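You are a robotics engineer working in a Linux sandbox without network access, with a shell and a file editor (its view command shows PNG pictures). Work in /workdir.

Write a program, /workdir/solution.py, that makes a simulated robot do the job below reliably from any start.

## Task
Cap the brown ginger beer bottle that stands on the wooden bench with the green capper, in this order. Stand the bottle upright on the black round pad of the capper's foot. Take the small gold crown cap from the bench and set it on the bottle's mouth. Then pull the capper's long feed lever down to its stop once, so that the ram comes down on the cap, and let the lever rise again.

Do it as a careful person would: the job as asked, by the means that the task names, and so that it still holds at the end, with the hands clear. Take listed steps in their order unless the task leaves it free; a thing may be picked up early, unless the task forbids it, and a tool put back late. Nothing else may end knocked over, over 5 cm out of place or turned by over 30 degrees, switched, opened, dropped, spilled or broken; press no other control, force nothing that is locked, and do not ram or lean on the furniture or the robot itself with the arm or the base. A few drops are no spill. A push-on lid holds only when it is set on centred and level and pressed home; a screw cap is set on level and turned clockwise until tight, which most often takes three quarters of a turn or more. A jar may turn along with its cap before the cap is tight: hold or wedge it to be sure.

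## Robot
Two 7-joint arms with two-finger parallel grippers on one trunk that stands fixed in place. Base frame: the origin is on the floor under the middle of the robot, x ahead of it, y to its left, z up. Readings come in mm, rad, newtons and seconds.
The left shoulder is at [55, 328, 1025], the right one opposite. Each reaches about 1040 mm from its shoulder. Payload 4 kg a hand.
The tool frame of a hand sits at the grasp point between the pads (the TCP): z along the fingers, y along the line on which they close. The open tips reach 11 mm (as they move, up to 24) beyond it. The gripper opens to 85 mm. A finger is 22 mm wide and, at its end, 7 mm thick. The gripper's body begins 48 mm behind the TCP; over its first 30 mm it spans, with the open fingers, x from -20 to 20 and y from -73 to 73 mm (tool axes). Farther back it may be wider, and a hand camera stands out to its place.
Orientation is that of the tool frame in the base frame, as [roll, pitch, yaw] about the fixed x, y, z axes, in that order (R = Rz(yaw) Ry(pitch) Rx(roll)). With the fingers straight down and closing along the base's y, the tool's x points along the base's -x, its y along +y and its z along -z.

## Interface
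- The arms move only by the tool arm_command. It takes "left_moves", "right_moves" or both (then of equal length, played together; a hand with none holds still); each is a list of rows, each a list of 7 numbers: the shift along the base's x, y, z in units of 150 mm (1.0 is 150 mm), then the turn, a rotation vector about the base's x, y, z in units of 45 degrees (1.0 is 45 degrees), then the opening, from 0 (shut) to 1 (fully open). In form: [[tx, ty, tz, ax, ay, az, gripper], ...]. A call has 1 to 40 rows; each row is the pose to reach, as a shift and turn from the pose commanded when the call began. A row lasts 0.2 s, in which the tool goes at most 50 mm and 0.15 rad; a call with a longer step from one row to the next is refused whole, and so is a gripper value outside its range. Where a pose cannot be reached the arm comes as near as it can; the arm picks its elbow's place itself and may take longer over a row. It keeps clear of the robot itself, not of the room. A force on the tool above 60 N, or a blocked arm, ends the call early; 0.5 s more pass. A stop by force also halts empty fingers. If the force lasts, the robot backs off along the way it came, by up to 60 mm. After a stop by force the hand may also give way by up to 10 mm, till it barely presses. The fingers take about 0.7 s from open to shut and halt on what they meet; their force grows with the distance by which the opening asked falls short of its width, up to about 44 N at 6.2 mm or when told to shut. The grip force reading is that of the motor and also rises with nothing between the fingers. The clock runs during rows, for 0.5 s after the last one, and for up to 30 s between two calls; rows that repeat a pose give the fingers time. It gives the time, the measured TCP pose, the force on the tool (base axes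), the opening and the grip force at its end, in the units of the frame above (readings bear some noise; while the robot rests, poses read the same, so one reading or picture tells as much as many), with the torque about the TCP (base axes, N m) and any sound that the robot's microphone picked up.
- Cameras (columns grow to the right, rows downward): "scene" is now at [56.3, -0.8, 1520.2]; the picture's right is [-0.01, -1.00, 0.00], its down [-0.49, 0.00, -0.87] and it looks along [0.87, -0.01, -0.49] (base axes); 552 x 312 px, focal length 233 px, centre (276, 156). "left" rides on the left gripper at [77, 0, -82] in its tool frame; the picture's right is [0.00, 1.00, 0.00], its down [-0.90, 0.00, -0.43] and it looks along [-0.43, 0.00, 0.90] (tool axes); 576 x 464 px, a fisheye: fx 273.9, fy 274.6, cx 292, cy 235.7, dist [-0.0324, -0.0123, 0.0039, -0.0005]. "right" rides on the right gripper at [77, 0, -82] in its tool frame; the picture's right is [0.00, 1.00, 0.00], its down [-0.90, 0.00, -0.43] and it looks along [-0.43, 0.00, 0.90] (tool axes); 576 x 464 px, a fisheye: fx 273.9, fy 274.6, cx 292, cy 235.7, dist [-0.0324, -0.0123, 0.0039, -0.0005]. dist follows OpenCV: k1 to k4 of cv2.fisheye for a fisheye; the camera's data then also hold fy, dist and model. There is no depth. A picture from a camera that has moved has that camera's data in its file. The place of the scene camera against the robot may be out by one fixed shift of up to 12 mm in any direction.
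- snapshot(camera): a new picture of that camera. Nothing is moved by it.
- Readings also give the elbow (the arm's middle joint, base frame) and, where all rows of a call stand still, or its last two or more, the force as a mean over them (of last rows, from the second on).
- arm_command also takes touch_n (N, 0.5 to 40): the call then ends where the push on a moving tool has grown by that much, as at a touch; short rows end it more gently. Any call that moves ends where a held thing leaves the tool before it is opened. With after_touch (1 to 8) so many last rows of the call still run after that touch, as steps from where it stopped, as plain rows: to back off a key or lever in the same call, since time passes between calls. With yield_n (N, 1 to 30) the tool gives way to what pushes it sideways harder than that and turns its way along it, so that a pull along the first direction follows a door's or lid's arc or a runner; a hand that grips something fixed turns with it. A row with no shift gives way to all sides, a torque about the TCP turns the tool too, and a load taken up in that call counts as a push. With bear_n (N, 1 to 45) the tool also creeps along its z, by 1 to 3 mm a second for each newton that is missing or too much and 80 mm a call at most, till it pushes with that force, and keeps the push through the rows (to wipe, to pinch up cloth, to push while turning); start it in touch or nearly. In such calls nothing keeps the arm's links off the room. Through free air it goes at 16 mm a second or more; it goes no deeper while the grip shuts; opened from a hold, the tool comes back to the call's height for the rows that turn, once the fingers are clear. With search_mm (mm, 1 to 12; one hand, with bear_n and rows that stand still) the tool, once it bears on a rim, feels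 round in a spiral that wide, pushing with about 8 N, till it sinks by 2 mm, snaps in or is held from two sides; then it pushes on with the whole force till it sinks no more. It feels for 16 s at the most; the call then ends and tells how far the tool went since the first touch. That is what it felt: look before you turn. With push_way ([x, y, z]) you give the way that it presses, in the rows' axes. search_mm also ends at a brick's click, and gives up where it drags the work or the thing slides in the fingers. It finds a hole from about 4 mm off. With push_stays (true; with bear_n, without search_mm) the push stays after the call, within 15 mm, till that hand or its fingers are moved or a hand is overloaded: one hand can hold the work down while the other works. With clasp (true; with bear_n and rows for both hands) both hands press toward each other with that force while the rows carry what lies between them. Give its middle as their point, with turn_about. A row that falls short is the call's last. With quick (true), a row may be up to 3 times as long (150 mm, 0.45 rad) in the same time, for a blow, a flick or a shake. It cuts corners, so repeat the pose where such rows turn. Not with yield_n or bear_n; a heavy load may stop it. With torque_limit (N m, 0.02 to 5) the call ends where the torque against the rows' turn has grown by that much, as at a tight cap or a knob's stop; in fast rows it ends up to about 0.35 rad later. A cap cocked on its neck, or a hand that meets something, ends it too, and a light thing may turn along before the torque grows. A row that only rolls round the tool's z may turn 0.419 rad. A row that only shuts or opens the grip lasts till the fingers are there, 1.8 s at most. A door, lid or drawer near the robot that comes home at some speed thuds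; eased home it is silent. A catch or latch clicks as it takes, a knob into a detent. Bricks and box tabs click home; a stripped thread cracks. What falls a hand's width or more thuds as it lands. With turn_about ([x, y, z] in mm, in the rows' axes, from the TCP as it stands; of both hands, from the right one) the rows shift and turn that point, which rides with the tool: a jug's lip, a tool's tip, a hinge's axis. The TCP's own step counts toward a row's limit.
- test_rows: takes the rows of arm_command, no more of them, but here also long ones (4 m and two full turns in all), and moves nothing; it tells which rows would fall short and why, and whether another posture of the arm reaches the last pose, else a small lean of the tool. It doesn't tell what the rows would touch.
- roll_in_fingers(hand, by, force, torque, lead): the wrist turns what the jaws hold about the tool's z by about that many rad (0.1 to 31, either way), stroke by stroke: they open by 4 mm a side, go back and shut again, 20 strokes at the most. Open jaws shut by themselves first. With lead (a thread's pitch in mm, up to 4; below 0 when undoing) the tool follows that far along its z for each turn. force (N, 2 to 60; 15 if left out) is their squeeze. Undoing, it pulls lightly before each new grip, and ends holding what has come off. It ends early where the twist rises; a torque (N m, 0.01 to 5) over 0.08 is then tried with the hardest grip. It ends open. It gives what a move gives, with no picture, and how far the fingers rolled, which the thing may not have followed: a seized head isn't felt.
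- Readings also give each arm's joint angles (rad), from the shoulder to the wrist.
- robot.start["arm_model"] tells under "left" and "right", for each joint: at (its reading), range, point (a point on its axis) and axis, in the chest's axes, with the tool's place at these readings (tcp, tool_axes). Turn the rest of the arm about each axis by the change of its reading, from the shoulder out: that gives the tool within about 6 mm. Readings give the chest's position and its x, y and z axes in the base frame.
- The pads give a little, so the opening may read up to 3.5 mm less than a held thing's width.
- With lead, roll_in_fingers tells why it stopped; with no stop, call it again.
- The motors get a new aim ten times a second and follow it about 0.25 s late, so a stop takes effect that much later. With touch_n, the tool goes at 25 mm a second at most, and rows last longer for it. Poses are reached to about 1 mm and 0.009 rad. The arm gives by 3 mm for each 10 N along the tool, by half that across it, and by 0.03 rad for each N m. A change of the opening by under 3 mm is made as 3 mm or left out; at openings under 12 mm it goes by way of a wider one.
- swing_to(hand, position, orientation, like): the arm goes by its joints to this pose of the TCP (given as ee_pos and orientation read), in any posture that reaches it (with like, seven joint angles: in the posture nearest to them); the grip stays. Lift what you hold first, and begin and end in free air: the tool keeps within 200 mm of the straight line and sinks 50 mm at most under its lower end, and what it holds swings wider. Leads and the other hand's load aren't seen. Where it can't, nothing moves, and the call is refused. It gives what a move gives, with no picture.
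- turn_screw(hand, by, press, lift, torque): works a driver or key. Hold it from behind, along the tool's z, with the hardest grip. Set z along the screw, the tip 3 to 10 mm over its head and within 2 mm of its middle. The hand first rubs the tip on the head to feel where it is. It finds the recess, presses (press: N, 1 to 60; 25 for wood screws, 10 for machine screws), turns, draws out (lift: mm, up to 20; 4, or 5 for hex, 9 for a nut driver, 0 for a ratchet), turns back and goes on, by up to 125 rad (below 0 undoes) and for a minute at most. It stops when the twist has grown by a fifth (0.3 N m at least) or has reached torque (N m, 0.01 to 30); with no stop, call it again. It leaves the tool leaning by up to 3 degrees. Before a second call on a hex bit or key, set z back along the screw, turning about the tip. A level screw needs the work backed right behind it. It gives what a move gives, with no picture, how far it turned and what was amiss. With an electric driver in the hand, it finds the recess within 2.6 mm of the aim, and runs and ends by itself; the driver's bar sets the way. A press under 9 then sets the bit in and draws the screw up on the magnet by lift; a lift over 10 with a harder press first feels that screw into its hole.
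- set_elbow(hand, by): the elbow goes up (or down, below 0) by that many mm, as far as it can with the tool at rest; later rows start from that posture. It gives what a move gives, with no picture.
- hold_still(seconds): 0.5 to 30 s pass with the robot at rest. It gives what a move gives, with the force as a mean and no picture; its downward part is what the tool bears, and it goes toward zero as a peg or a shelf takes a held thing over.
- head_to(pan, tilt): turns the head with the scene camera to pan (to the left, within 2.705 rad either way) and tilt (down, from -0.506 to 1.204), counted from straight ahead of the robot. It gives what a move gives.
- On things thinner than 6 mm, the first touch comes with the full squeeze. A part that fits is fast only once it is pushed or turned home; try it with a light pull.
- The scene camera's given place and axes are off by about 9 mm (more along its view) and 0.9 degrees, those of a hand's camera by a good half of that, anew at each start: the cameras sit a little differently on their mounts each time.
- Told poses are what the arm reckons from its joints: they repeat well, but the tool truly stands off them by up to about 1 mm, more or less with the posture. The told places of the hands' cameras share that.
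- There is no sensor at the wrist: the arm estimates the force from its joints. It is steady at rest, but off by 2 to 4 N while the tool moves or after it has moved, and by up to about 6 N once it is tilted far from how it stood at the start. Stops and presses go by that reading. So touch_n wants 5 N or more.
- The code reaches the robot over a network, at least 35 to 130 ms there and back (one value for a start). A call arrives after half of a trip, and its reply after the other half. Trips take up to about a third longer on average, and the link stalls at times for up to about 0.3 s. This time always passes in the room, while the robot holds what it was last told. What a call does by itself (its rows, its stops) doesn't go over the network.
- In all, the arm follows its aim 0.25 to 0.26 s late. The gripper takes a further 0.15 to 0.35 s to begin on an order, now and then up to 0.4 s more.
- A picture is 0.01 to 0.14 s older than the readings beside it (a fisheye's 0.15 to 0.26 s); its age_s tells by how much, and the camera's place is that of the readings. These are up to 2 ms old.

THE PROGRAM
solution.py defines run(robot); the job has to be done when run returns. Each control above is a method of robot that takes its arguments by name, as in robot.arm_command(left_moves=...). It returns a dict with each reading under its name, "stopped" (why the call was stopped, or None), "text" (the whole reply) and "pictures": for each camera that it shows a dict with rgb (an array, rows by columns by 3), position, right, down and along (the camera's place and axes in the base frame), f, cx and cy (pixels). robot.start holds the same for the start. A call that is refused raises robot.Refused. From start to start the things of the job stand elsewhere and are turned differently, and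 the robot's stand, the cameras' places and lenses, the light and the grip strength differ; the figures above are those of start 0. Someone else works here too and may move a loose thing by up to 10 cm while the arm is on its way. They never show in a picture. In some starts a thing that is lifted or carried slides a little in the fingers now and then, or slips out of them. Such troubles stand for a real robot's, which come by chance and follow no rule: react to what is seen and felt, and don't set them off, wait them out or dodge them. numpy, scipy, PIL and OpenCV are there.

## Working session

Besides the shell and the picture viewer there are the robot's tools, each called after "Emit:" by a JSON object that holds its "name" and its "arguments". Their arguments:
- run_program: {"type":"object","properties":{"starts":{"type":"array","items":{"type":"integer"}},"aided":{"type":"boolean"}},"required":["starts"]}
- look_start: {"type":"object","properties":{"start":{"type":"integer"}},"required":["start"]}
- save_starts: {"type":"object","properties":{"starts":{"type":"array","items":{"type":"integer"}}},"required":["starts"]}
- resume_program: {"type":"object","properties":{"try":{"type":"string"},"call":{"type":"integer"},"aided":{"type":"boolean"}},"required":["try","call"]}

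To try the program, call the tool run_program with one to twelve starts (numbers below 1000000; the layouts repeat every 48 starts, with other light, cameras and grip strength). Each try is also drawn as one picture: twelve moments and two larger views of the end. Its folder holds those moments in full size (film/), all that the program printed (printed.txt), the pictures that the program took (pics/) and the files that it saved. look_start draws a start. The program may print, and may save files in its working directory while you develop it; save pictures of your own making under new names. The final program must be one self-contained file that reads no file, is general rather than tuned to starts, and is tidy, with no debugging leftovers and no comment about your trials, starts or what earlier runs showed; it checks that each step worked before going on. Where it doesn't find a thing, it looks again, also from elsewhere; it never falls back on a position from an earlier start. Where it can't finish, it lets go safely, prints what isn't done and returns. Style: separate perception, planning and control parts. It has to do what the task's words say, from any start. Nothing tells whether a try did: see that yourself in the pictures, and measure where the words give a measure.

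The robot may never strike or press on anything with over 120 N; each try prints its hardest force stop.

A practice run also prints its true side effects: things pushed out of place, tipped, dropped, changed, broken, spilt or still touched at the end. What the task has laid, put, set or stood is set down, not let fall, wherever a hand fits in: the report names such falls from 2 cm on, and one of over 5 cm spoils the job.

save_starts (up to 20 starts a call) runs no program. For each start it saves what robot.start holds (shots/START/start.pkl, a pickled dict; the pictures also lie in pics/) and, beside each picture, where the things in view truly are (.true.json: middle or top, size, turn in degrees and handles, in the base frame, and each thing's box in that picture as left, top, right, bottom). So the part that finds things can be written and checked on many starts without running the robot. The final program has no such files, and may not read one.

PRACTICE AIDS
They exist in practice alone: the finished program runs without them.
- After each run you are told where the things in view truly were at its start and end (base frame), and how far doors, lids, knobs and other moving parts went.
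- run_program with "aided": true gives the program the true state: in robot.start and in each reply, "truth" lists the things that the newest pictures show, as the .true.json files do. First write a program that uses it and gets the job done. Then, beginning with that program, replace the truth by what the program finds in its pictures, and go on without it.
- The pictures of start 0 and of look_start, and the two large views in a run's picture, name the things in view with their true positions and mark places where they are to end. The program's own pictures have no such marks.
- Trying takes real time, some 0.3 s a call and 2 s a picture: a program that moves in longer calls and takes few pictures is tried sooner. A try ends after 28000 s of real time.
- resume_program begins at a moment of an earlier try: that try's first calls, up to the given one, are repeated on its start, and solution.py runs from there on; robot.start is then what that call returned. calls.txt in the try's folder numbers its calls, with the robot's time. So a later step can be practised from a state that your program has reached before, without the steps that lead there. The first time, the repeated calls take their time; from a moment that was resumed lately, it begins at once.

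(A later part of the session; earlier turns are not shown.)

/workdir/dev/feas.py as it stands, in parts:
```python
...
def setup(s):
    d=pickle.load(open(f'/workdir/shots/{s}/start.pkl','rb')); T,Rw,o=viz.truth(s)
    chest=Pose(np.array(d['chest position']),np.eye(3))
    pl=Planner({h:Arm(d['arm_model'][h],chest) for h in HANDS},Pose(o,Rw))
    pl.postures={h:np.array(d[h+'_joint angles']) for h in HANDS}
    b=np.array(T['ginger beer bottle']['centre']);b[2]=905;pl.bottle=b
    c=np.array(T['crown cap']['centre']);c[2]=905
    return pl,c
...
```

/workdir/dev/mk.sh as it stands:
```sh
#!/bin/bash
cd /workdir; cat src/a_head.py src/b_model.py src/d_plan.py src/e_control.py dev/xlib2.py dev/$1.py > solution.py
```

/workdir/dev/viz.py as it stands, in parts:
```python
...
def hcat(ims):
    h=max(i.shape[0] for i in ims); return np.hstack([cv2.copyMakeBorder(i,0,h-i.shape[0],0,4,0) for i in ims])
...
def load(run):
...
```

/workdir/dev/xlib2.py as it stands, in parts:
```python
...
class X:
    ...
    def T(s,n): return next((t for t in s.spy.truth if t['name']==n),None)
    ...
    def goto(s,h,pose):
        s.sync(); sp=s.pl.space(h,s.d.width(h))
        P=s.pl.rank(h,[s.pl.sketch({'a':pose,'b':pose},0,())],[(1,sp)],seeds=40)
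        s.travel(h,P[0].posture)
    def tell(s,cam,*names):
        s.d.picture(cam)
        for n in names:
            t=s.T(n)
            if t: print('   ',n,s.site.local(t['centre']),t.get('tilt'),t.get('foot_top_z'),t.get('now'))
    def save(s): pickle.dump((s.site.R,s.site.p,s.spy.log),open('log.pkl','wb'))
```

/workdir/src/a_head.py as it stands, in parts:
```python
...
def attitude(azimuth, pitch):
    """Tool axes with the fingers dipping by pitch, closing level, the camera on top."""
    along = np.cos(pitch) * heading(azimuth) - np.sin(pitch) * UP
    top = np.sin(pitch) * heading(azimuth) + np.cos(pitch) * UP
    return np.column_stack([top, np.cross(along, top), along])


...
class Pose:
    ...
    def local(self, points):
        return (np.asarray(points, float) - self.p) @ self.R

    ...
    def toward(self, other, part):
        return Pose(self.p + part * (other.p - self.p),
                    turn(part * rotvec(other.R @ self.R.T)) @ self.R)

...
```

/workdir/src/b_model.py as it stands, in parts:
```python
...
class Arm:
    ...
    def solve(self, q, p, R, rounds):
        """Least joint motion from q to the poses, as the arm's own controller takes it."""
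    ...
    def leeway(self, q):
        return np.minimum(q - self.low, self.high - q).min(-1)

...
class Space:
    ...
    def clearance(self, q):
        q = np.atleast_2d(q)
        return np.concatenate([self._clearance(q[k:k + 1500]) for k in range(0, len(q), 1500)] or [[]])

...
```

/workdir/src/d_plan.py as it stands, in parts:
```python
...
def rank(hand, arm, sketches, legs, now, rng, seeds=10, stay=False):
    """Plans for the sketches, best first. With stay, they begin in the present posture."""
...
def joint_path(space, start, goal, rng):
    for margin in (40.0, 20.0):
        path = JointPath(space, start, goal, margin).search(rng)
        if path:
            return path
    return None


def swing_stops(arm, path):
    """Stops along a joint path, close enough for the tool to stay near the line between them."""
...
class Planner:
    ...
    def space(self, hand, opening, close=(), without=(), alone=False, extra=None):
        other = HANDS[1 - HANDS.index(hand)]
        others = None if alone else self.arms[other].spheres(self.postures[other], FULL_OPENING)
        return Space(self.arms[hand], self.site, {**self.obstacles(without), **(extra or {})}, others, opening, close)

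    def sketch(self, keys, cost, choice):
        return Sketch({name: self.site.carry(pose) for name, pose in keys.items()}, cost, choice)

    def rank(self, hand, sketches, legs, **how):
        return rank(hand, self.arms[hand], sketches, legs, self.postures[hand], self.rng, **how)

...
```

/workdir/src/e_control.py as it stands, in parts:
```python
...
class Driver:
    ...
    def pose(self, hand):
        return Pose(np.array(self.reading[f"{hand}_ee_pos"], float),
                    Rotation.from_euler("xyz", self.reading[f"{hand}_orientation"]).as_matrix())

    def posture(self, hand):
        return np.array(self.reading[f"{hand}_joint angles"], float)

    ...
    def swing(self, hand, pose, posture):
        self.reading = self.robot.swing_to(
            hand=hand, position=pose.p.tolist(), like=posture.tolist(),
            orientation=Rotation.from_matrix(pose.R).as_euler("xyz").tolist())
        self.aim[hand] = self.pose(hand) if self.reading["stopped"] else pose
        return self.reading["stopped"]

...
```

Emit:
{"name": "resume_program", "arguments": {"try": "006_start2", "call": 62, "aided": true}}

```text
start 2: the program ran to its end; ended at 131 s after 39 calls; force stops 0; side effects: none; picture: runs/007_start2/film.png
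truly, at the start (base frame, mm): ginger beer bottle middle [499.0, 272.0, 1011.0], turned -165.0 degrees; bottle capper foot top [651.0, 255.0, 923.0], turned -45.0 degrees; crown cap middle [589.0, 71.0, 908.0], turned -85.0 degrees; left ginger beer bottle's neck top [499.0, 272.0, 1111.0], turned -165.0 degrees; bottle capper lever middle [676.0, 234.0, 1378.0], turned to -0.0 degrees (shut 0.0, open 85.0); jam jar middle [399.0, -344.0, 1209.0], turned -159.0 degrees; jam jar middle [470.0, -274.0, 1209.0], turned -179.0 degrees; jam jar middle [327.0, -421.0, 1209.0], turned -143.0 degrees; jam jar middle [469.0, -424.0, 1209.0], turned -118.0 degrees; jam jar middle [538.0, -351.0, 1209.0], turned -85.0 degrees; fruit press plate middle [332.0, 516.0, 1250.0], slid to 0.0 (shut 0.0, open 172.0); fruit press crank middle [298.0, 482.0, 1312.0], turned to 0.0 degrees (shut 0.0, open 360.0); jam jar middle [396.0, -494.0, 1209.0], turned -113.0 degrees; storage jar middle [471.0, -297.0, 1550.0], turned -139.0 degrees; capper ram middle [651.0, 255.0, 1232.0], slid to -0.0 (shut 0.0, open 50.0); berry bowl middle [636.0, 523.0, 926.0], turned -135.0 degrees
truly, at the end (base frame, mm): ginger beer bottle middle [652.0, 255.0, 1029.0], turned 179.0 degrees; bottle capper foot top [651.0, 255.0, 923.0], turned -45.0 degrees; left ginger beer bottle's neck top [652.0, 255.0, 1129.0], turned 179.0 degrees; bottle capper lever middle [676.0, 234.0, 1378.0], turned to -0.0 degrees (shut 0.0, open 85.0); jam jar middle [399.0, -344.0, 1209.0], turned -159.0 degrees; jam jar middle [470.0, -274.0, 1209.0], turned -179.0 degrees; jam jar middle [327.0, -421.0, 1209.0], turned -143.0 degrees; jam jar middle [469.0, -424.0, 1209.0], turned -118.0 degrees; jam jar middle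 [538.0, -351.0, 1209.0], turned -85.0 degrees; jam jar middle [396.0, -494.0, 1209.0], turned -113.0 degrees; jam jar middle [251.0, -492.0, 1209.0], turned -179.0 degrees; storage jar middle [471.0, -297.0, 1550.0], turned -139.0 degrees; storage jar middle [384.0, -391.0, 1550.0], turned -133.0 degrees; rye jar clip middle [437.0, -257.0, 1586.0], turned to -0.0 degrees (shut 0.0, open 80.0); spelt jar clip middle [346.0, -355.0, 1586.0], turned to -0.0 degrees (shut 0.0, open 80.0); storage jar middle [293.0, -480.0, 1542.0], turned -135.0 degrees
truly, parts that move: bottle capper lever turns from 0 (shut) to 85 (open) degrees: -0 at the start, -0 to 55 on the way, -0 at the end; fruit press plate slides from 0 (shut) to 172 (open) mm: 0 at the start, 0 to 0 on the way, 0 at the end; fruit press crank turns from 0 (shut) to 360 (open) degrees: 0 at the start, 0 to 0 on the way, 0 at the end; capper ram slides from 0 (shut) to 50 (open) mm: -0 at the start, -0 to 32.3 on the way, 0 at the end; can crusher ram slides from 0 (shut) to 115 (open) mm: -0 at the start, -0 to -0 on the way, -0 at the end; can crusher lever turns from 0 (shut) to 85 (open) degrees: -0 at the start, -0 to -0 on the way, -0 at the end; hops jar clip turns from 0 (shut) to 80 (open) degrees: -0 at the start, -0 to -0 on the way, -0 at the end; hops jar lid turns from 0 (shut) to 125 (open) degrees: -0 at the start, -0 to -0 on the way, -0 at the end
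49 F [-2. -1.  6.] err [ 0.3 -0.3  2.7] None 48.0 28.2 [1130.0, 1137.0] []
51 F [-3. -3.  6.] err [ 0.  -0.4  2.8] None 49.9 29.4 [1130.0, 1137.0] []
52 F [-3. -6.  7.] err [ 0.2 -0.1  1.8] None 51.2 30.1 [1130.0, 1137.0] []
53 F [-3. -4.  8.] err [ 0.2 -0.2  2.4] None 52.0 30.6 [1129.0, 1136.0] []
54 F [-2. -5. 10.] err [ 0.1 -0.1  3.8] None 52.6 31.0 [1129.0, 1136.0] []
55 F [-2. -4. 14.] err [ 0.1 -0.1  6.2] None 52.8 31.0 [1129.0, 1136.0] []
56 F [-2. -3. 11.] err [ 0.  -0.2  4.1] None 54.5 32.0 [-100000.0, -99993.0] []
57 F [-3. -4. 14.] err [-0.  -0.2  6.7] None 54.6 32.1 [-100000.0, -99993.0] []
58 F [-4. -0. 18.] err [ 0.2 -0.2  9.3] None 54.7 32.1 [-100000.0, -99993.0] []
60 F [-5.  2. 25.] err [-0.1 -0.3 14.4] None 54.8 32.2 [-100000.0, -99993.0] []
62 F [-6.  2. 32.] err [-0.5 -0.6 19.7] None 54.9 32.3 [-100000.0, -99993.0] []
64 F [-8.  6. 40.] err [-0.8 -1.3 24.7] None 55.0 32.3 [-100000.0, -99993.0] []
[25] up: t=93.2 p=[  -9.76  -28.99 1445.2 ] aim=[  -6.84  -30.35 1442.73] F=[-0.07  1.77  4.7 ] w=23.7 gf=36.9  
path 5 0.2
[28] swing 0.66 dq=0.087: t=99.4 p=[-137.04  181.87 1862.3 ] aim=[-137.7   182.44 1862.73] F=[0.85 5.52 2.9 ] w=60.1 gf=0.0  
[29] swing 0.87 dq=0.016: t=102.6 p=[-117.24  -62.51 1522.9 ] aim=[-117.21  -62.14 1522.56] F=[0.57 3.96 1.2 ] w=60.1 gf=0.0  
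[30] swing 0.43 dq=0.050: t=104.5 p=[-107.41  -83.51 1326.2 ] aim=[-107.74  -83.41 1326.62] F=[1.63 2.9  1.9 ] w=60.1 gf=0.0  
[31] swing 0.79 dq=0.036: t=107.6 p=[ -90.37    0.28 1149.6 ] aim=[ -90.    0. 1150.] F=[2.12 3.82 1.9 ] w=60.1 gf=0.0  
    ginger beer bottle [   0.71   -0.71 1029.  ] 0 [923.0, 1135.0] None
['bottle capper foot', 'bottle capper lever', 'capper ram']
path 5 0.3
[33] swing 1.21 dq=0.018: t=112.2 p=[-105.22 -165.89 1194.3 ] aim=[-104.89 -165.81 1194.64] F=[ 0.92  2.47 -0.5 ] w=60.1 gf=0.1  
[34] swing 1.21 dq=0.013: t=116.6 p=[-150.47 -177.06 1599.6 ] aim=[-150.96 -177.43 1599.11] F=[-0.64  4.45  4.1 ] w=60.1 gf=0.0  
[35] swing 1.08 dq=0.022: t=120.1 p=[ -74.74   -4.74 1738.3 ] aim=[ -74.68   -4.97 1738.33] F=[-1.06  7.85  4.9 ] w=60.1 gf=0.0  
[36] swing 0.80 dq=0.761: t=125.1 p=[ -93.76  153.58 1714.  ] aim=[ -93.48  153.87 1714.17] F=[-1.06  7.28  6.5 ] w=60.1 gf=0.1  
[37] swing 1.37 dq=0.451: t=128.4 p=[-307.03   79.76 1550.  ] aim=[-306.86   79.32 1549.95] F=[-1.7  5.8  6.1] w=60.1 gf=0.1  
[38] swing 0.56 dq=0.025: t=130.8 p=[-300.03   60.17 1399.9 ] aim=[-300.   60. 1400.] F=[-2.83  3.54  4.4 ] w=60.1 gf=0.0
```

```bash
cd /workdir/dev; python3 - <<'E'
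from viz import *
C=load('007_start2')
a=cv2.resize(C[-2]['rgb'][:,:,::-1][100:330,200:380],None,fx=2,fy=2,interpolation=cv2.INTER_CUBIC)
f=cv2.imread('../runs/007_start2/film.png')
cv2.imwrite('../pics/a.png',hcat([a,C[-1]['rgb'][:,:,::-1],f[620:1000,:640]]))
import pickle
log=pickle.load(open('../runs/007_start2/log.pkl','rb'))[2]
for n,r in log[-12:]:
    if n!='snapshot': print(r['left_joint angles'],r['left_elbow'],[l for l in r['text'].splitlines() if not l.startswith(('left_','right_','chest','head','time'))])
E
```

```text
[0.0, -0.038, -0.307, 0.384, 0.36, 0.84, -0.12] [42.0, 336.0, 1445.0] []
[0.353, 0.182, -0.414, 0.775, 0.784, 1.147, -0.988] [131.3, 309.9, 1439.0] []
[0.531, 0.314, -0.304, 1.061, 0.991, 1.295, -1.414] [172.7, 270.0, 1426.0] []
[0.737, 0.548, -0.166, 1.649, 1.447, 1.595, -2.208] [225.1, 186.9, 1385.1] []
[0.742, 0.375, 0.12, 1.433, 1.014, 0.684, -1.007] [177.9, 230.0, 1416.1] []
[0.761, 0.201, 0.433, 1.211, 0.571, -0.229, 0.199] [126.9, 275.0, 1437.1] []
[1.012, 0.539, 1.489, 1.232, -0.271, -0.986, 1.061] [187.2, 148.1, 1382.1] []
[0.82, 0.368, 1.358, 1.482, -0.105, -1.614, 2.555] [175.1, 221.9, 1415.1] []
[0.737, 1.061, 2.368, 1.738, -0.703, -2.032, 2.986] [345.0, 94.0, 1226.3] []
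[0.265, 1.417, 2.751, 1.869, -1.272, -1.909, 2.85] [465.9, 238.2, 1087.2] []
```

View /workdir/pics/a.png

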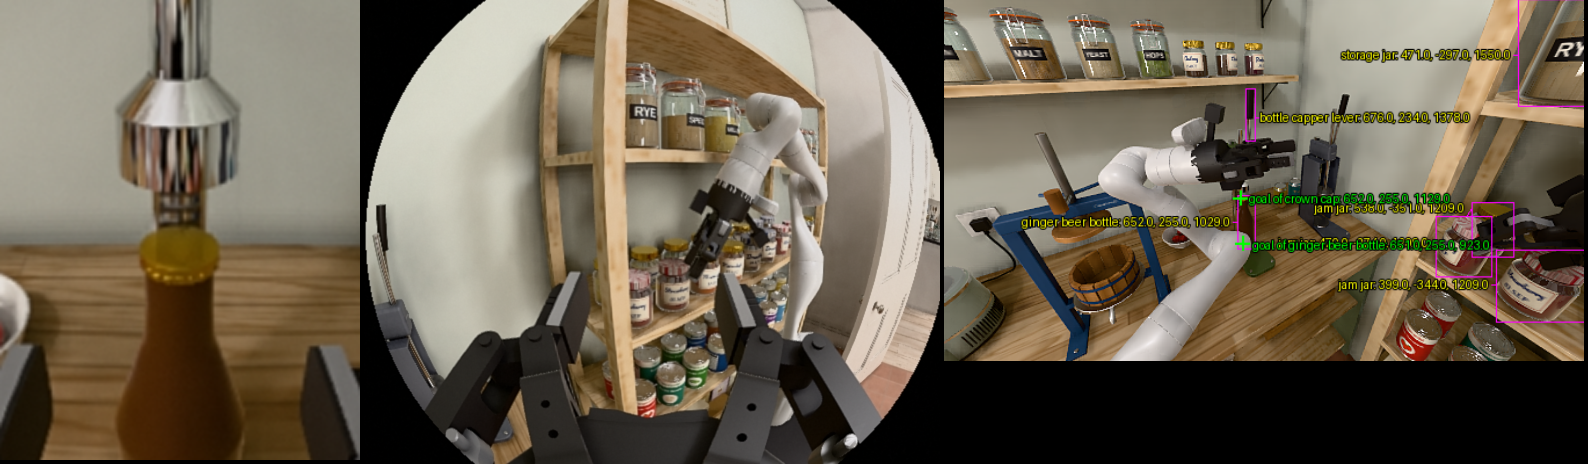

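```bash
cd /workdir/dev; cat > e5.py <<'E'
def run(robot):
    x=X(robot); d=x.d; h='left'; pl=x.pl; arm=pl.arms[h]; rng=np.random.default_rng(1); rec=[]
    try:
        def base(pose): return Pose(x.site.local(pose.p),x.site.R.T@pose.R)
        x.goto(h,base(Pose(np.array([380,250,1350.]),attitude(np.radians(-140),np.radians(-15))))); x.tell(h)
        sp=pl.space(h,85)
        for k in range(70):
            q0=d.posture(h); size=[0.15,0.4,0.8,1.4][k%4]
            while True:
                v=rng.uniform(-1,1,7); q=q0+v/np.abs(v).max()*size
                if arm.leeway(q)<0.1 or q[3]<0.3: continue
                Q=q0+np.linspace(0,1,20)[:,None]*(q-q0)
                if sp.clearance(Q)[3:].min()>min(110,sp.clearance(q0)[0]) and len(swing_stops(arm,[q0,q]))==1: break
                if rng.random()<0.002: size*=0.8
            t=d.reading['time_s']
            try: d.swing(h,arm.pose(q),q)
            except robot.Refused as e: print('refused',e); continue
            rec.append((q0,q,d.posture(h),d.reading['time_s']-t,d.reading['text']))
    finally: x.save(); pickle.dump(rec,open('rec.pkl','wb'))
E
./mk.sh e5
```

```text
(no output)
```

Emit:
{"name": "run_program", "arguments": {"starts": [11], "aided": true}}

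```text
start 11: the program crashed; ended at 0 s after 1 calls; force stops 0; side effects: none; picture: runs/008_start11/film.png
truly, at the start (base frame, mm): ginger beer bottle middle [462.0, -515.0, 1011.0], turned 55.0 degrees; bottle capper foot top [290.0, -686.0, 923.0], turned -135.0 degrees; crown cap middle [8.0, -742.0, 908.0], turned -71.0 degrees; left ginger beer bottle's neck top [462.0, -515.0, 1111.0], turned 55.0 degrees; bottle capper lever middle [270.0, -712.0, 1378.0], turned to -0.0 degrees (shut 0.0, open 85.0); fruit press plate middle [552.0, -368.0, 1250.0], slid to 0.0 (shut 0.0, open 172.0); fruit press crank middle [517.0, -334.0, 1312.0], turned to 0.0 degrees (shut 0.0, open 360.0); strawberry middle [541.0, -654.0, 925.0], turned 137.0 degrees; berry bowl middle [559.0, -672.0, 926.0], turned 135.0 degrees; strawberry middle [538.0, -690.0, 924.0], turned -135.0 degrees
truly, at the end (base frame, mm): ginger beer bottle middle [462.0, -515.0, 1011.0], turned 55.0 degrees; bottle capper foot top [290.0, -686.0, 923.0], turned -135.0 degrees; crown cap middle [8.0, -742.0, 908.0], turned -71.0 degrees; left ginger beer bottle's neck top [462.0, -515.0, 1111.0], turned 55.0 degrees; bottle capper lever middle [270.0, -712.0, 1378.0], turned to -0.0 degrees (shut 0.0, open 85.0); fruit press plate middle [552.0, -368.0, 1250.0], slid to 0.0 (shut 0.0, open 172.0); fruit press crank middle [517.0, -334.0, 1312.0], turned to 0.0 degrees (shut 0.0, open 360.0); strawberry middle [541.0, -654.0, 925.0], turned 137.0 degrees; berry bowl middle [559.0, -672.0, 926.0], turned 135.0 degrees; strawberry middle [538.0, -690.0, 924.0], turned -135.0 degrees
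truly, parts that move: bottle capper lever turns from 0 (shut) to 85 (open) degrees: -0 at the start, -0 to -0 on the way, -0 at the end; fruit press plate slides from 0 (shut) to 172 (open) mm: 0 at the start, 0 to 0 on the way, 0 at the end; fruit press crank turns from 0 (shut) to 360 (open) degrees: 0 at the start, 0 to 0 on the way, 0 at the end
path 2 0.0
Traceback (most recent call last):
  File "solution.py", line 738, in run
    x.goto(h,base(Pose(np.array([380,250,1350.]),attitude(np.radians(-140),np.radians(-15))))); x.tell(h)
    ~~~~~~^^^^^^^^^^^^^^^^^^^^^^^^^^^^^^^^^^^^^^^^^^^^^^^^^^^^^^^^^^^^^^^^^^^^^^^^^^^^^^^^^^^^
  File "solution.py", line 727, in goto
    s.travel(h,P[0].posture)
    ~~~~~~~~^^^^^^^^^^^^^^^^
  File "solution.py", line 722, in travel
    q0=s.d.posture(h); s.d.swing(h,s.pl.arms[h].pose(q),q); s.say(h,f'swing {np.abs(q-q0).max():.2f} dq={np.abs(s.d.posture(h)-q).max():.3f}')
                       ~~~~~~~~~^^^^^^^^^^^^^^^^^^^^^^^^^^
  File "solution.py", line 680, in swing
    self.reading = self.robot.swing_to(
                   ~~~~~~~~~~~~~~~~~~~^
  File "solution.py", line 699, in f
    r=getattr(s.r,n)(**kw); s.log.append((n,r))
Refused: it found no way there; nothing moved
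```

```bash
cd /workdir/dev; cat > e5.py <<'E'
def run(robot):
    x=X(robot); d=x.d; h='left'; pl=x.pl; arm=pl.arms[h]; rng=np.random.default_rng(1); rec=[]
    def sw(q):
        q0=d.posture(h); t=d.reading['time_s']; t0=time.time()
        try: d.swing(h,arm.pose(q),q)
        except robot.Refused as e: rec.append((q0,q,None,0,time.time()-t0)); return False
        rec.append((q0,q,d.posture(h),d.reading['time_s']-t,time.time()-t0)); return True
    try:
        def base(pose): return Pose(x.site.local(pose.p),x.site.R.T@pose.R)
        sp=pl.space(h,85); pose=base(Pose(np.array([380,250,1350.]),attitude(np.radians(-140),np.radians(-15))))
        P=pl.rank(h,[pl.sketch({'a':pose,'b':pose},0,())],[(1,sp)],seeds=40)
        path=joint_path(sp,d.posture(h),P[0].posture,rng)
        for q in swing_stops(arm,path):
            q0=d.posture(h)
            if not sw(q):
                for f in (0.25,0.5,0.75,1): sw(q0+f*(q-q0))
        x.tell(h)
        for k in range(60):
            q0=d.posture(h); size=[0.15,0.4,0.8,1.4][k%4]
            while True:
                v=rng.uniform(-1,1,7); q=q0+v/np.abs(v).max()*size
                if rng.random()<0.004: size*=0.8
                if arm.leeway(q)<0.1 or q[3]<0.3: continue
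                Q=q0+np.linspace(0,1,20)[:,None]*(q-q0)
                if sp.clearance(Q)[3:].min()>min(110,sp.clearance(q0)[0]) and len(swing_stops(arm,[q0,q]))==1: break
            sw(q)
    finally: x.save(); pickle.dump(rec,open('rec.pkl','wb'))
E
./mk.sh e5
```

```text
(no output)
```

Emit:
{"name": "run_program", "arguments": {"starts": [11], "aided": true}}

```text
start 11: the program ran to its end; ended at 180 s after 66 calls; force stops 0; side effects: none; picture: runs/009_start11/film.png
truly, at the start (base frame, mm): ginger beer bottle middle [462.0, -515.0, 1011.0], turned 55.0 degrees; bottle capper foot top [290.0, -686.0, 923.0], turned -135.0 degrees; crown cap middle [8.0, -742.0, 908.0], turned -71.0 degrees; left ginger beer bottle's neck top [462.0, -515.0, 1111.0], turned 55.0 degrees; bottle capper lever middle [270.0, -712.0, 1378.0], turned to -0.0 degrees (shut 0.0, open 85.0); fruit press plate middle [552.0, -368.0, 1250.0], slid to 0.0 (shut 0.0, open 172.0); fruit press crank middle [517.0, -334.0, 1312.0], turned to 0.0 degrees (shut 0.0, open 360.0); strawberry middle [541.0, -654.0, 925.0], turned 137.0 degrees; berry bowl middle [559.0, -672.0, 926.0], turned 135.0 degrees; strawberry middle [538.0, -690.0, 924.0], turned -135.0 degrees
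truly, at the end (base frame, mm): ginger beer bottle middle [462.0, -515.0, 1011.0], turned 55.0 degrees; bottle capper foot top [290.0, -686.0, 923.0], turned -135.0 degrees; crown cap middle [8.0, -742.0, 908.0], turned -71.0 degrees; left ginger beer bottle's neck top [462.0, -515.0, 1111.0], turned 55.0 degrees; bottle capper lever middle [270.0, -712.0, 1378.0], turned to -0.0 degrees (shut 0.0, open 85.0); fruit press plate middle [552.0, -368.0, 1250.0], slid to 0.0 (shut 0.0, open 172.0); fruit press crank middle [517.0, -334.0, 1312.0], turned to 0.0 degrees (shut 0.0, open 360.0); capper ram middle [290.0, -686.0, 1232.0], slid to -0.0 (shut 0.0, open 50.0); strawberry middle [541.0, -654.0, 925.0], turned 137.0 degrees; berry bowl middle [559.0, -672.0, 926.0], turned 135.0 degrees; strawberry middle [538.0, -690.0, 924.0], turned -135.0 degrees
truly, parts that move: bottle capper lever turns from 0 (shut) to 85 (open) degrees: -0 at the start, -0 to -0 on the way, -0 at the end; fruit press plate slides from 0 (shut) to 172 (open) mm: 0 at the start, 0 to 0 on the way, 0 at the end; fruit press crank turns from 0 (shut) to 360 (open) degrees: 0 at the start, 0 to 0 on the way, 0 at the end; capper ram slides from 0 (shut) to 50 (open) mm: -0 at the start, -0 to -0 on the way, -0 at the end; ice cream maker switch turns from -9 (shut) to 9 (open) degrees: -9 at the start, -9 to -9 on the way, -9 at the end
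```

```bash
cd /workdir/dev; python3 - <<'E'
from feas import *
rec=pickle.load(open('../runs/009_start11/rec.pkl','rb'))
pl,c=setup(11);arm=pl.arms['left']
for q0,q,q1,t,rt in rec:
    p0,p1=arm.pose(q0),arm.pose(q)
    qq=q0[None]
    for f in np.linspace(0,1,20): a=p0.toward(p1,f); qq,_=arm.solve(qq,a.p[None],a.R[None],3)
    print(f'{np.abs(q-q0).max():.2f} null {np.abs(qq[0]-q).max():.2f}', 'REF' if q1 is None else f'dq {np.abs(q1-q).max():.3f} vs pinv {np.abs(q1-qq[0]).max():.2f}',f't {t:.1f} {rt:.1f}',q if q1 is None or np.abs(q1-q).max()>0.1 else '')
E
```

```text
1.52 null 0.84 REF t 0.0 0.2 [ 2.41 -1.32  1.21  1.22 -0.5   1.74  1.08]
0.38 null 0.18 dq 0.018 vs pinv 0.20 t 2.1 2.1 
0.36 null 0.13 dq 0.018 vs pinv 0.15 t 1.9 2.1 
0.36 null 0.11 dq 0.099 vs pinv 0.01 t 1.8 1.9 
0.47 null 0.21 REF t 0.0 0.6 [ 2.41 -1.32  1.21  1.22 -0.5   1.74  1.08]
0.15 null 0.04 dq 0.027 vs pinv 0.02 t 1.6 1.5 
0.40 null 0.18 dq 0.548 vs pinv 0.37 t 2.4 2.6 [ 1.85 -1.01  0.84  1.2  -0.11  1.47  1.61]
0.80 null 0.31 dq 0.122 vs pinv 0.19 t 3.3 3.5 [ 2.2  -0.13  1.93  1.17 -1.02  0.85  2.26]
1.40 null 0.46 dq 0.644 vs pinv 0.86 t 5.7 6.2 [ 0.83 -0.65  0.41  1.51 -1.77 -0.    1.5 ]
0.15 null 0.00 dq 0.007 vs pinv 0.01 t 1.3 1.5 
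0.40 null 0.26 dq 0.471 vs pinv 0.73 t 3.0 3.2 [-0.14 -0.8   0.18  1.29 -1.84  0.88  0.84]
0.80 null 0.23 dq 0.327 vs pinv 0.10 t 2.9 3.2 [-0.02 -1.51  0.98  1.86 -1.45  1.56  0.01]
1.40 null 1.23 dq 0.033 vs pinv 1.19 t 4.8 5.2 
0.15 null 0.06 dq 0.010 vs pinv 0.07 t 1.2 1.3 
0.40 null 0.14 dq 0.067 vs pinv 0.08 t 2.0 2.3 
0.80 null 0.09 dq 1.532 vs pinv 1.57 t 5.0 5.6 [ 0.8  -0.78  0.35  1.7  -0.11  0.52 -0.27]
1.40 null 0.32 dq 0.066 vs pinv 0.26 t 4.3 5.1 
0.15 null 0.04 dq 0.063 vs pinv 0.02 t 1.2 1.4 
0.40 null 0.12 dq 0.623 vs pinv 0.51 t 3.4 4.2 [-0.49 -1.34  1.25  1.12 -0.66  1.64  1.89]
0.80 null 0.16 dq 0.053 vs pinv 0.21 t 2.9 3.6 
1.40 null 0.50 dq 0.049 vs pinv 0.45 t 4.9 5.9 
0.15 null 0.05 dq 0.025 vs pinv 0.05 t 1.2 1.5 
0.40 null 0.07 dq 0.032 vs pinv 0.11 t 2.0 2.6 
0.80 null 0.18 dq 0.038 vs pinv 0.14 t 3.2 3.9 
1.40 null 0.42 dq 0.024 vs pinv 0.39 t 4.7 5.7 
0.15 null 0.13 dq 0.121 vs pinv 0.01 t 1.3 1.6 [ 0.41  0.4   2.37  2.07 -1.39  0.02 -0.11]
0.40 null 0.25 dq 0.032 vs pinv 0.24 t 2.1 2.6 
0.80 null 0.27 dq 0.068 vs pinv 0.34 t 2.8 3.1 
1.40 null 0.36 dq 0.158 vs pinv 0.20 t 5.4 5.9 [ 0.76 -1.64  2.89  1.73 -2.62  1.85 -0.14]
0.15 null 0.01 dq 0.063 vs pinv 0.07 t 1.3 1.6 
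0.40 null 0.11 dq 0.093 vs pinv 0.02 t 2.2 2.4 
0.80 null 0.64 dq 0.011 vs pinv 0.62 t 3.3 3.5 
1.40 null 0.80 dq 0.689 vs pinv 0.11 t 3.6 4.4 [ 1.3  -1.18  1.1   1.45 -2.06  0.8   1.86]
0.15 null 0.02 dq 0.017 vs pinv 0.04 t 1.3 1.6 
0.40 null 0.04 dq 0.030 vs pinv 0.07 t 2.6 3.0 
0.80 null 0.51 dq 0.278 vs pinv 0.23 t 2.5 2.8 [ 1.99 -1.36  1.49  1.55 -1.83  0.41  1.5 ]
1.40 null 1.13 dq 1.210 vs pinv 0.08 t 3.9 4.5 [ 1.76 -1.4   0.98  2.24 -1.74 -0.37  2.73]
0.15 null 0.02 dq 0.017 vs pinv 0.03 t 2.0 2.4 
0.40 null 0.08 dq 0.025 vs pinv 0.10 t 1.8 2.1 
0.80 null 0.21 dq 1.140 vs pinv 0.94 t 5.0 5.0 [ 0.68 -1.16  0.63  1.76 -1.87  0.88  2.89]
1.40 null 0.57 dq 0.448 vs pinv 0.12 t 4.4 4.8 [-0.09 -1.16  1.27  1.41 -1.84  0.62  0.84]
0.15 null 0.05 dq 0.042 vs pinv 0.01 t 1.3 1.2 
0.40 null 0.28 dq 0.008 vs pinv 0.27 t 2.1 2.2 
0.80 null 0.38 dq 0.086 vs pinv 0.29 t 2.8 2.9 
1.40 null 1.71 dq 0.024 vs pinv 1.70 t 4.4 4.3 
0.15 null 0.15 dq 0.019 vs pinv 0.17 t 1.4 1.5 
0.40 null 0.34 dq 0.065 vs pinv 0.40 t 2.1 2.1 
0.80 null 0.02 dq 0.088 vs pinv 0.11 t 3.2 3.1 
1.40 null 1.17 dq 0.124 vs pinv 1.14 t 4.9 5.1 [ 0.31 -0.09  1.24  1.67 -1.27 -0.12  1.92]
0.15 null 0.17 dq 0.018 vs pinv 0.16 t 1.2 1.2 
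0.40 null 0.04 dq 0.015 vs pinv 0.05 t 1.9 1.8 
0.80 null 0.57 dq 0.059 vs pinv 0.63 t 3.1 3.2 
1.40 null 1.59 dq 0.056 vs pinv 1.53 t 4.4 4.3 
0.15 null 0.10 dq 0.057 vs pinv 0.04 t 1.4 1.5 
0.40 null 0.24 dq 0.023 vs pinv 0.22 t 1.8 1.8 
0.80 null 0.17 dq 0.211 vs pinv 0.38 t 3.2 3.1 [-1.73 -0.05 -1.35  1.34 -0.25  1.34  2.67]
1.40 null 0.35 dq 0.053 vs pinv 0.30 t 4.9 4.8 
0.15 null 0.10 dq 0.083 vs pinv 0.01 t 1.3 1.4 
0.40 null 0.04 dq 0.017 vs pinv 0.02 t 1.8 1.7 
0.80 null 0.36 dq 0.029 vs pinv 0.33 t 3.1 2.9 
1.40 null 1.16 dq 0.071 vs pinv 1.13 t 5.0 4.5 
0.15 null 0.04 dq 0.068 vs pinv 0.02 t 1.1 1.3 
0.40 null 0.02 dq 0.044 vs pinv 0.07 t 2.7 2.4 
0.80 null 0.01 dq 0.052 vs pinv 0.06 t 4.0 3.7 
1.40 null 1.46 dq 0.046 vs pinv 1.44 t 4.8 4.6 
```

```bash
cd /workdir; ls; ls src dev runs; wc -l src/* dev/*.py
```

```text
dev
k0.py
mont.py
pics
runs
shots
solution.py
src
start0
tab.py
tab2.py
dev:
e1.py
e2.py
e3.py
e4.py
e5.py
feas.py
kin.py
mk.sh
viz.py
xlib.py
xlib2.py

runs:
002_start1
004_start10
005_start2
006_start2
007_start2
008_start11
009_start11

src:
a_head.py
b_model.py
d_plan.py
e_control.py
  105 src/a_head.py
  177 src/b_model.py
  348 src/d_plan.py
   62 src/e_control.py
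   18 dev/e1.py
   25 dev/e2.py
   21 dev/e3.py
   18 dev/e4.py
   27 dev/e5.py
   23 dev/feas.py
   22 dev/kin.py
   70 dev/viz.py
   45 dev/xlib.py
   41 dev/xlib2.py
 1002 total
```

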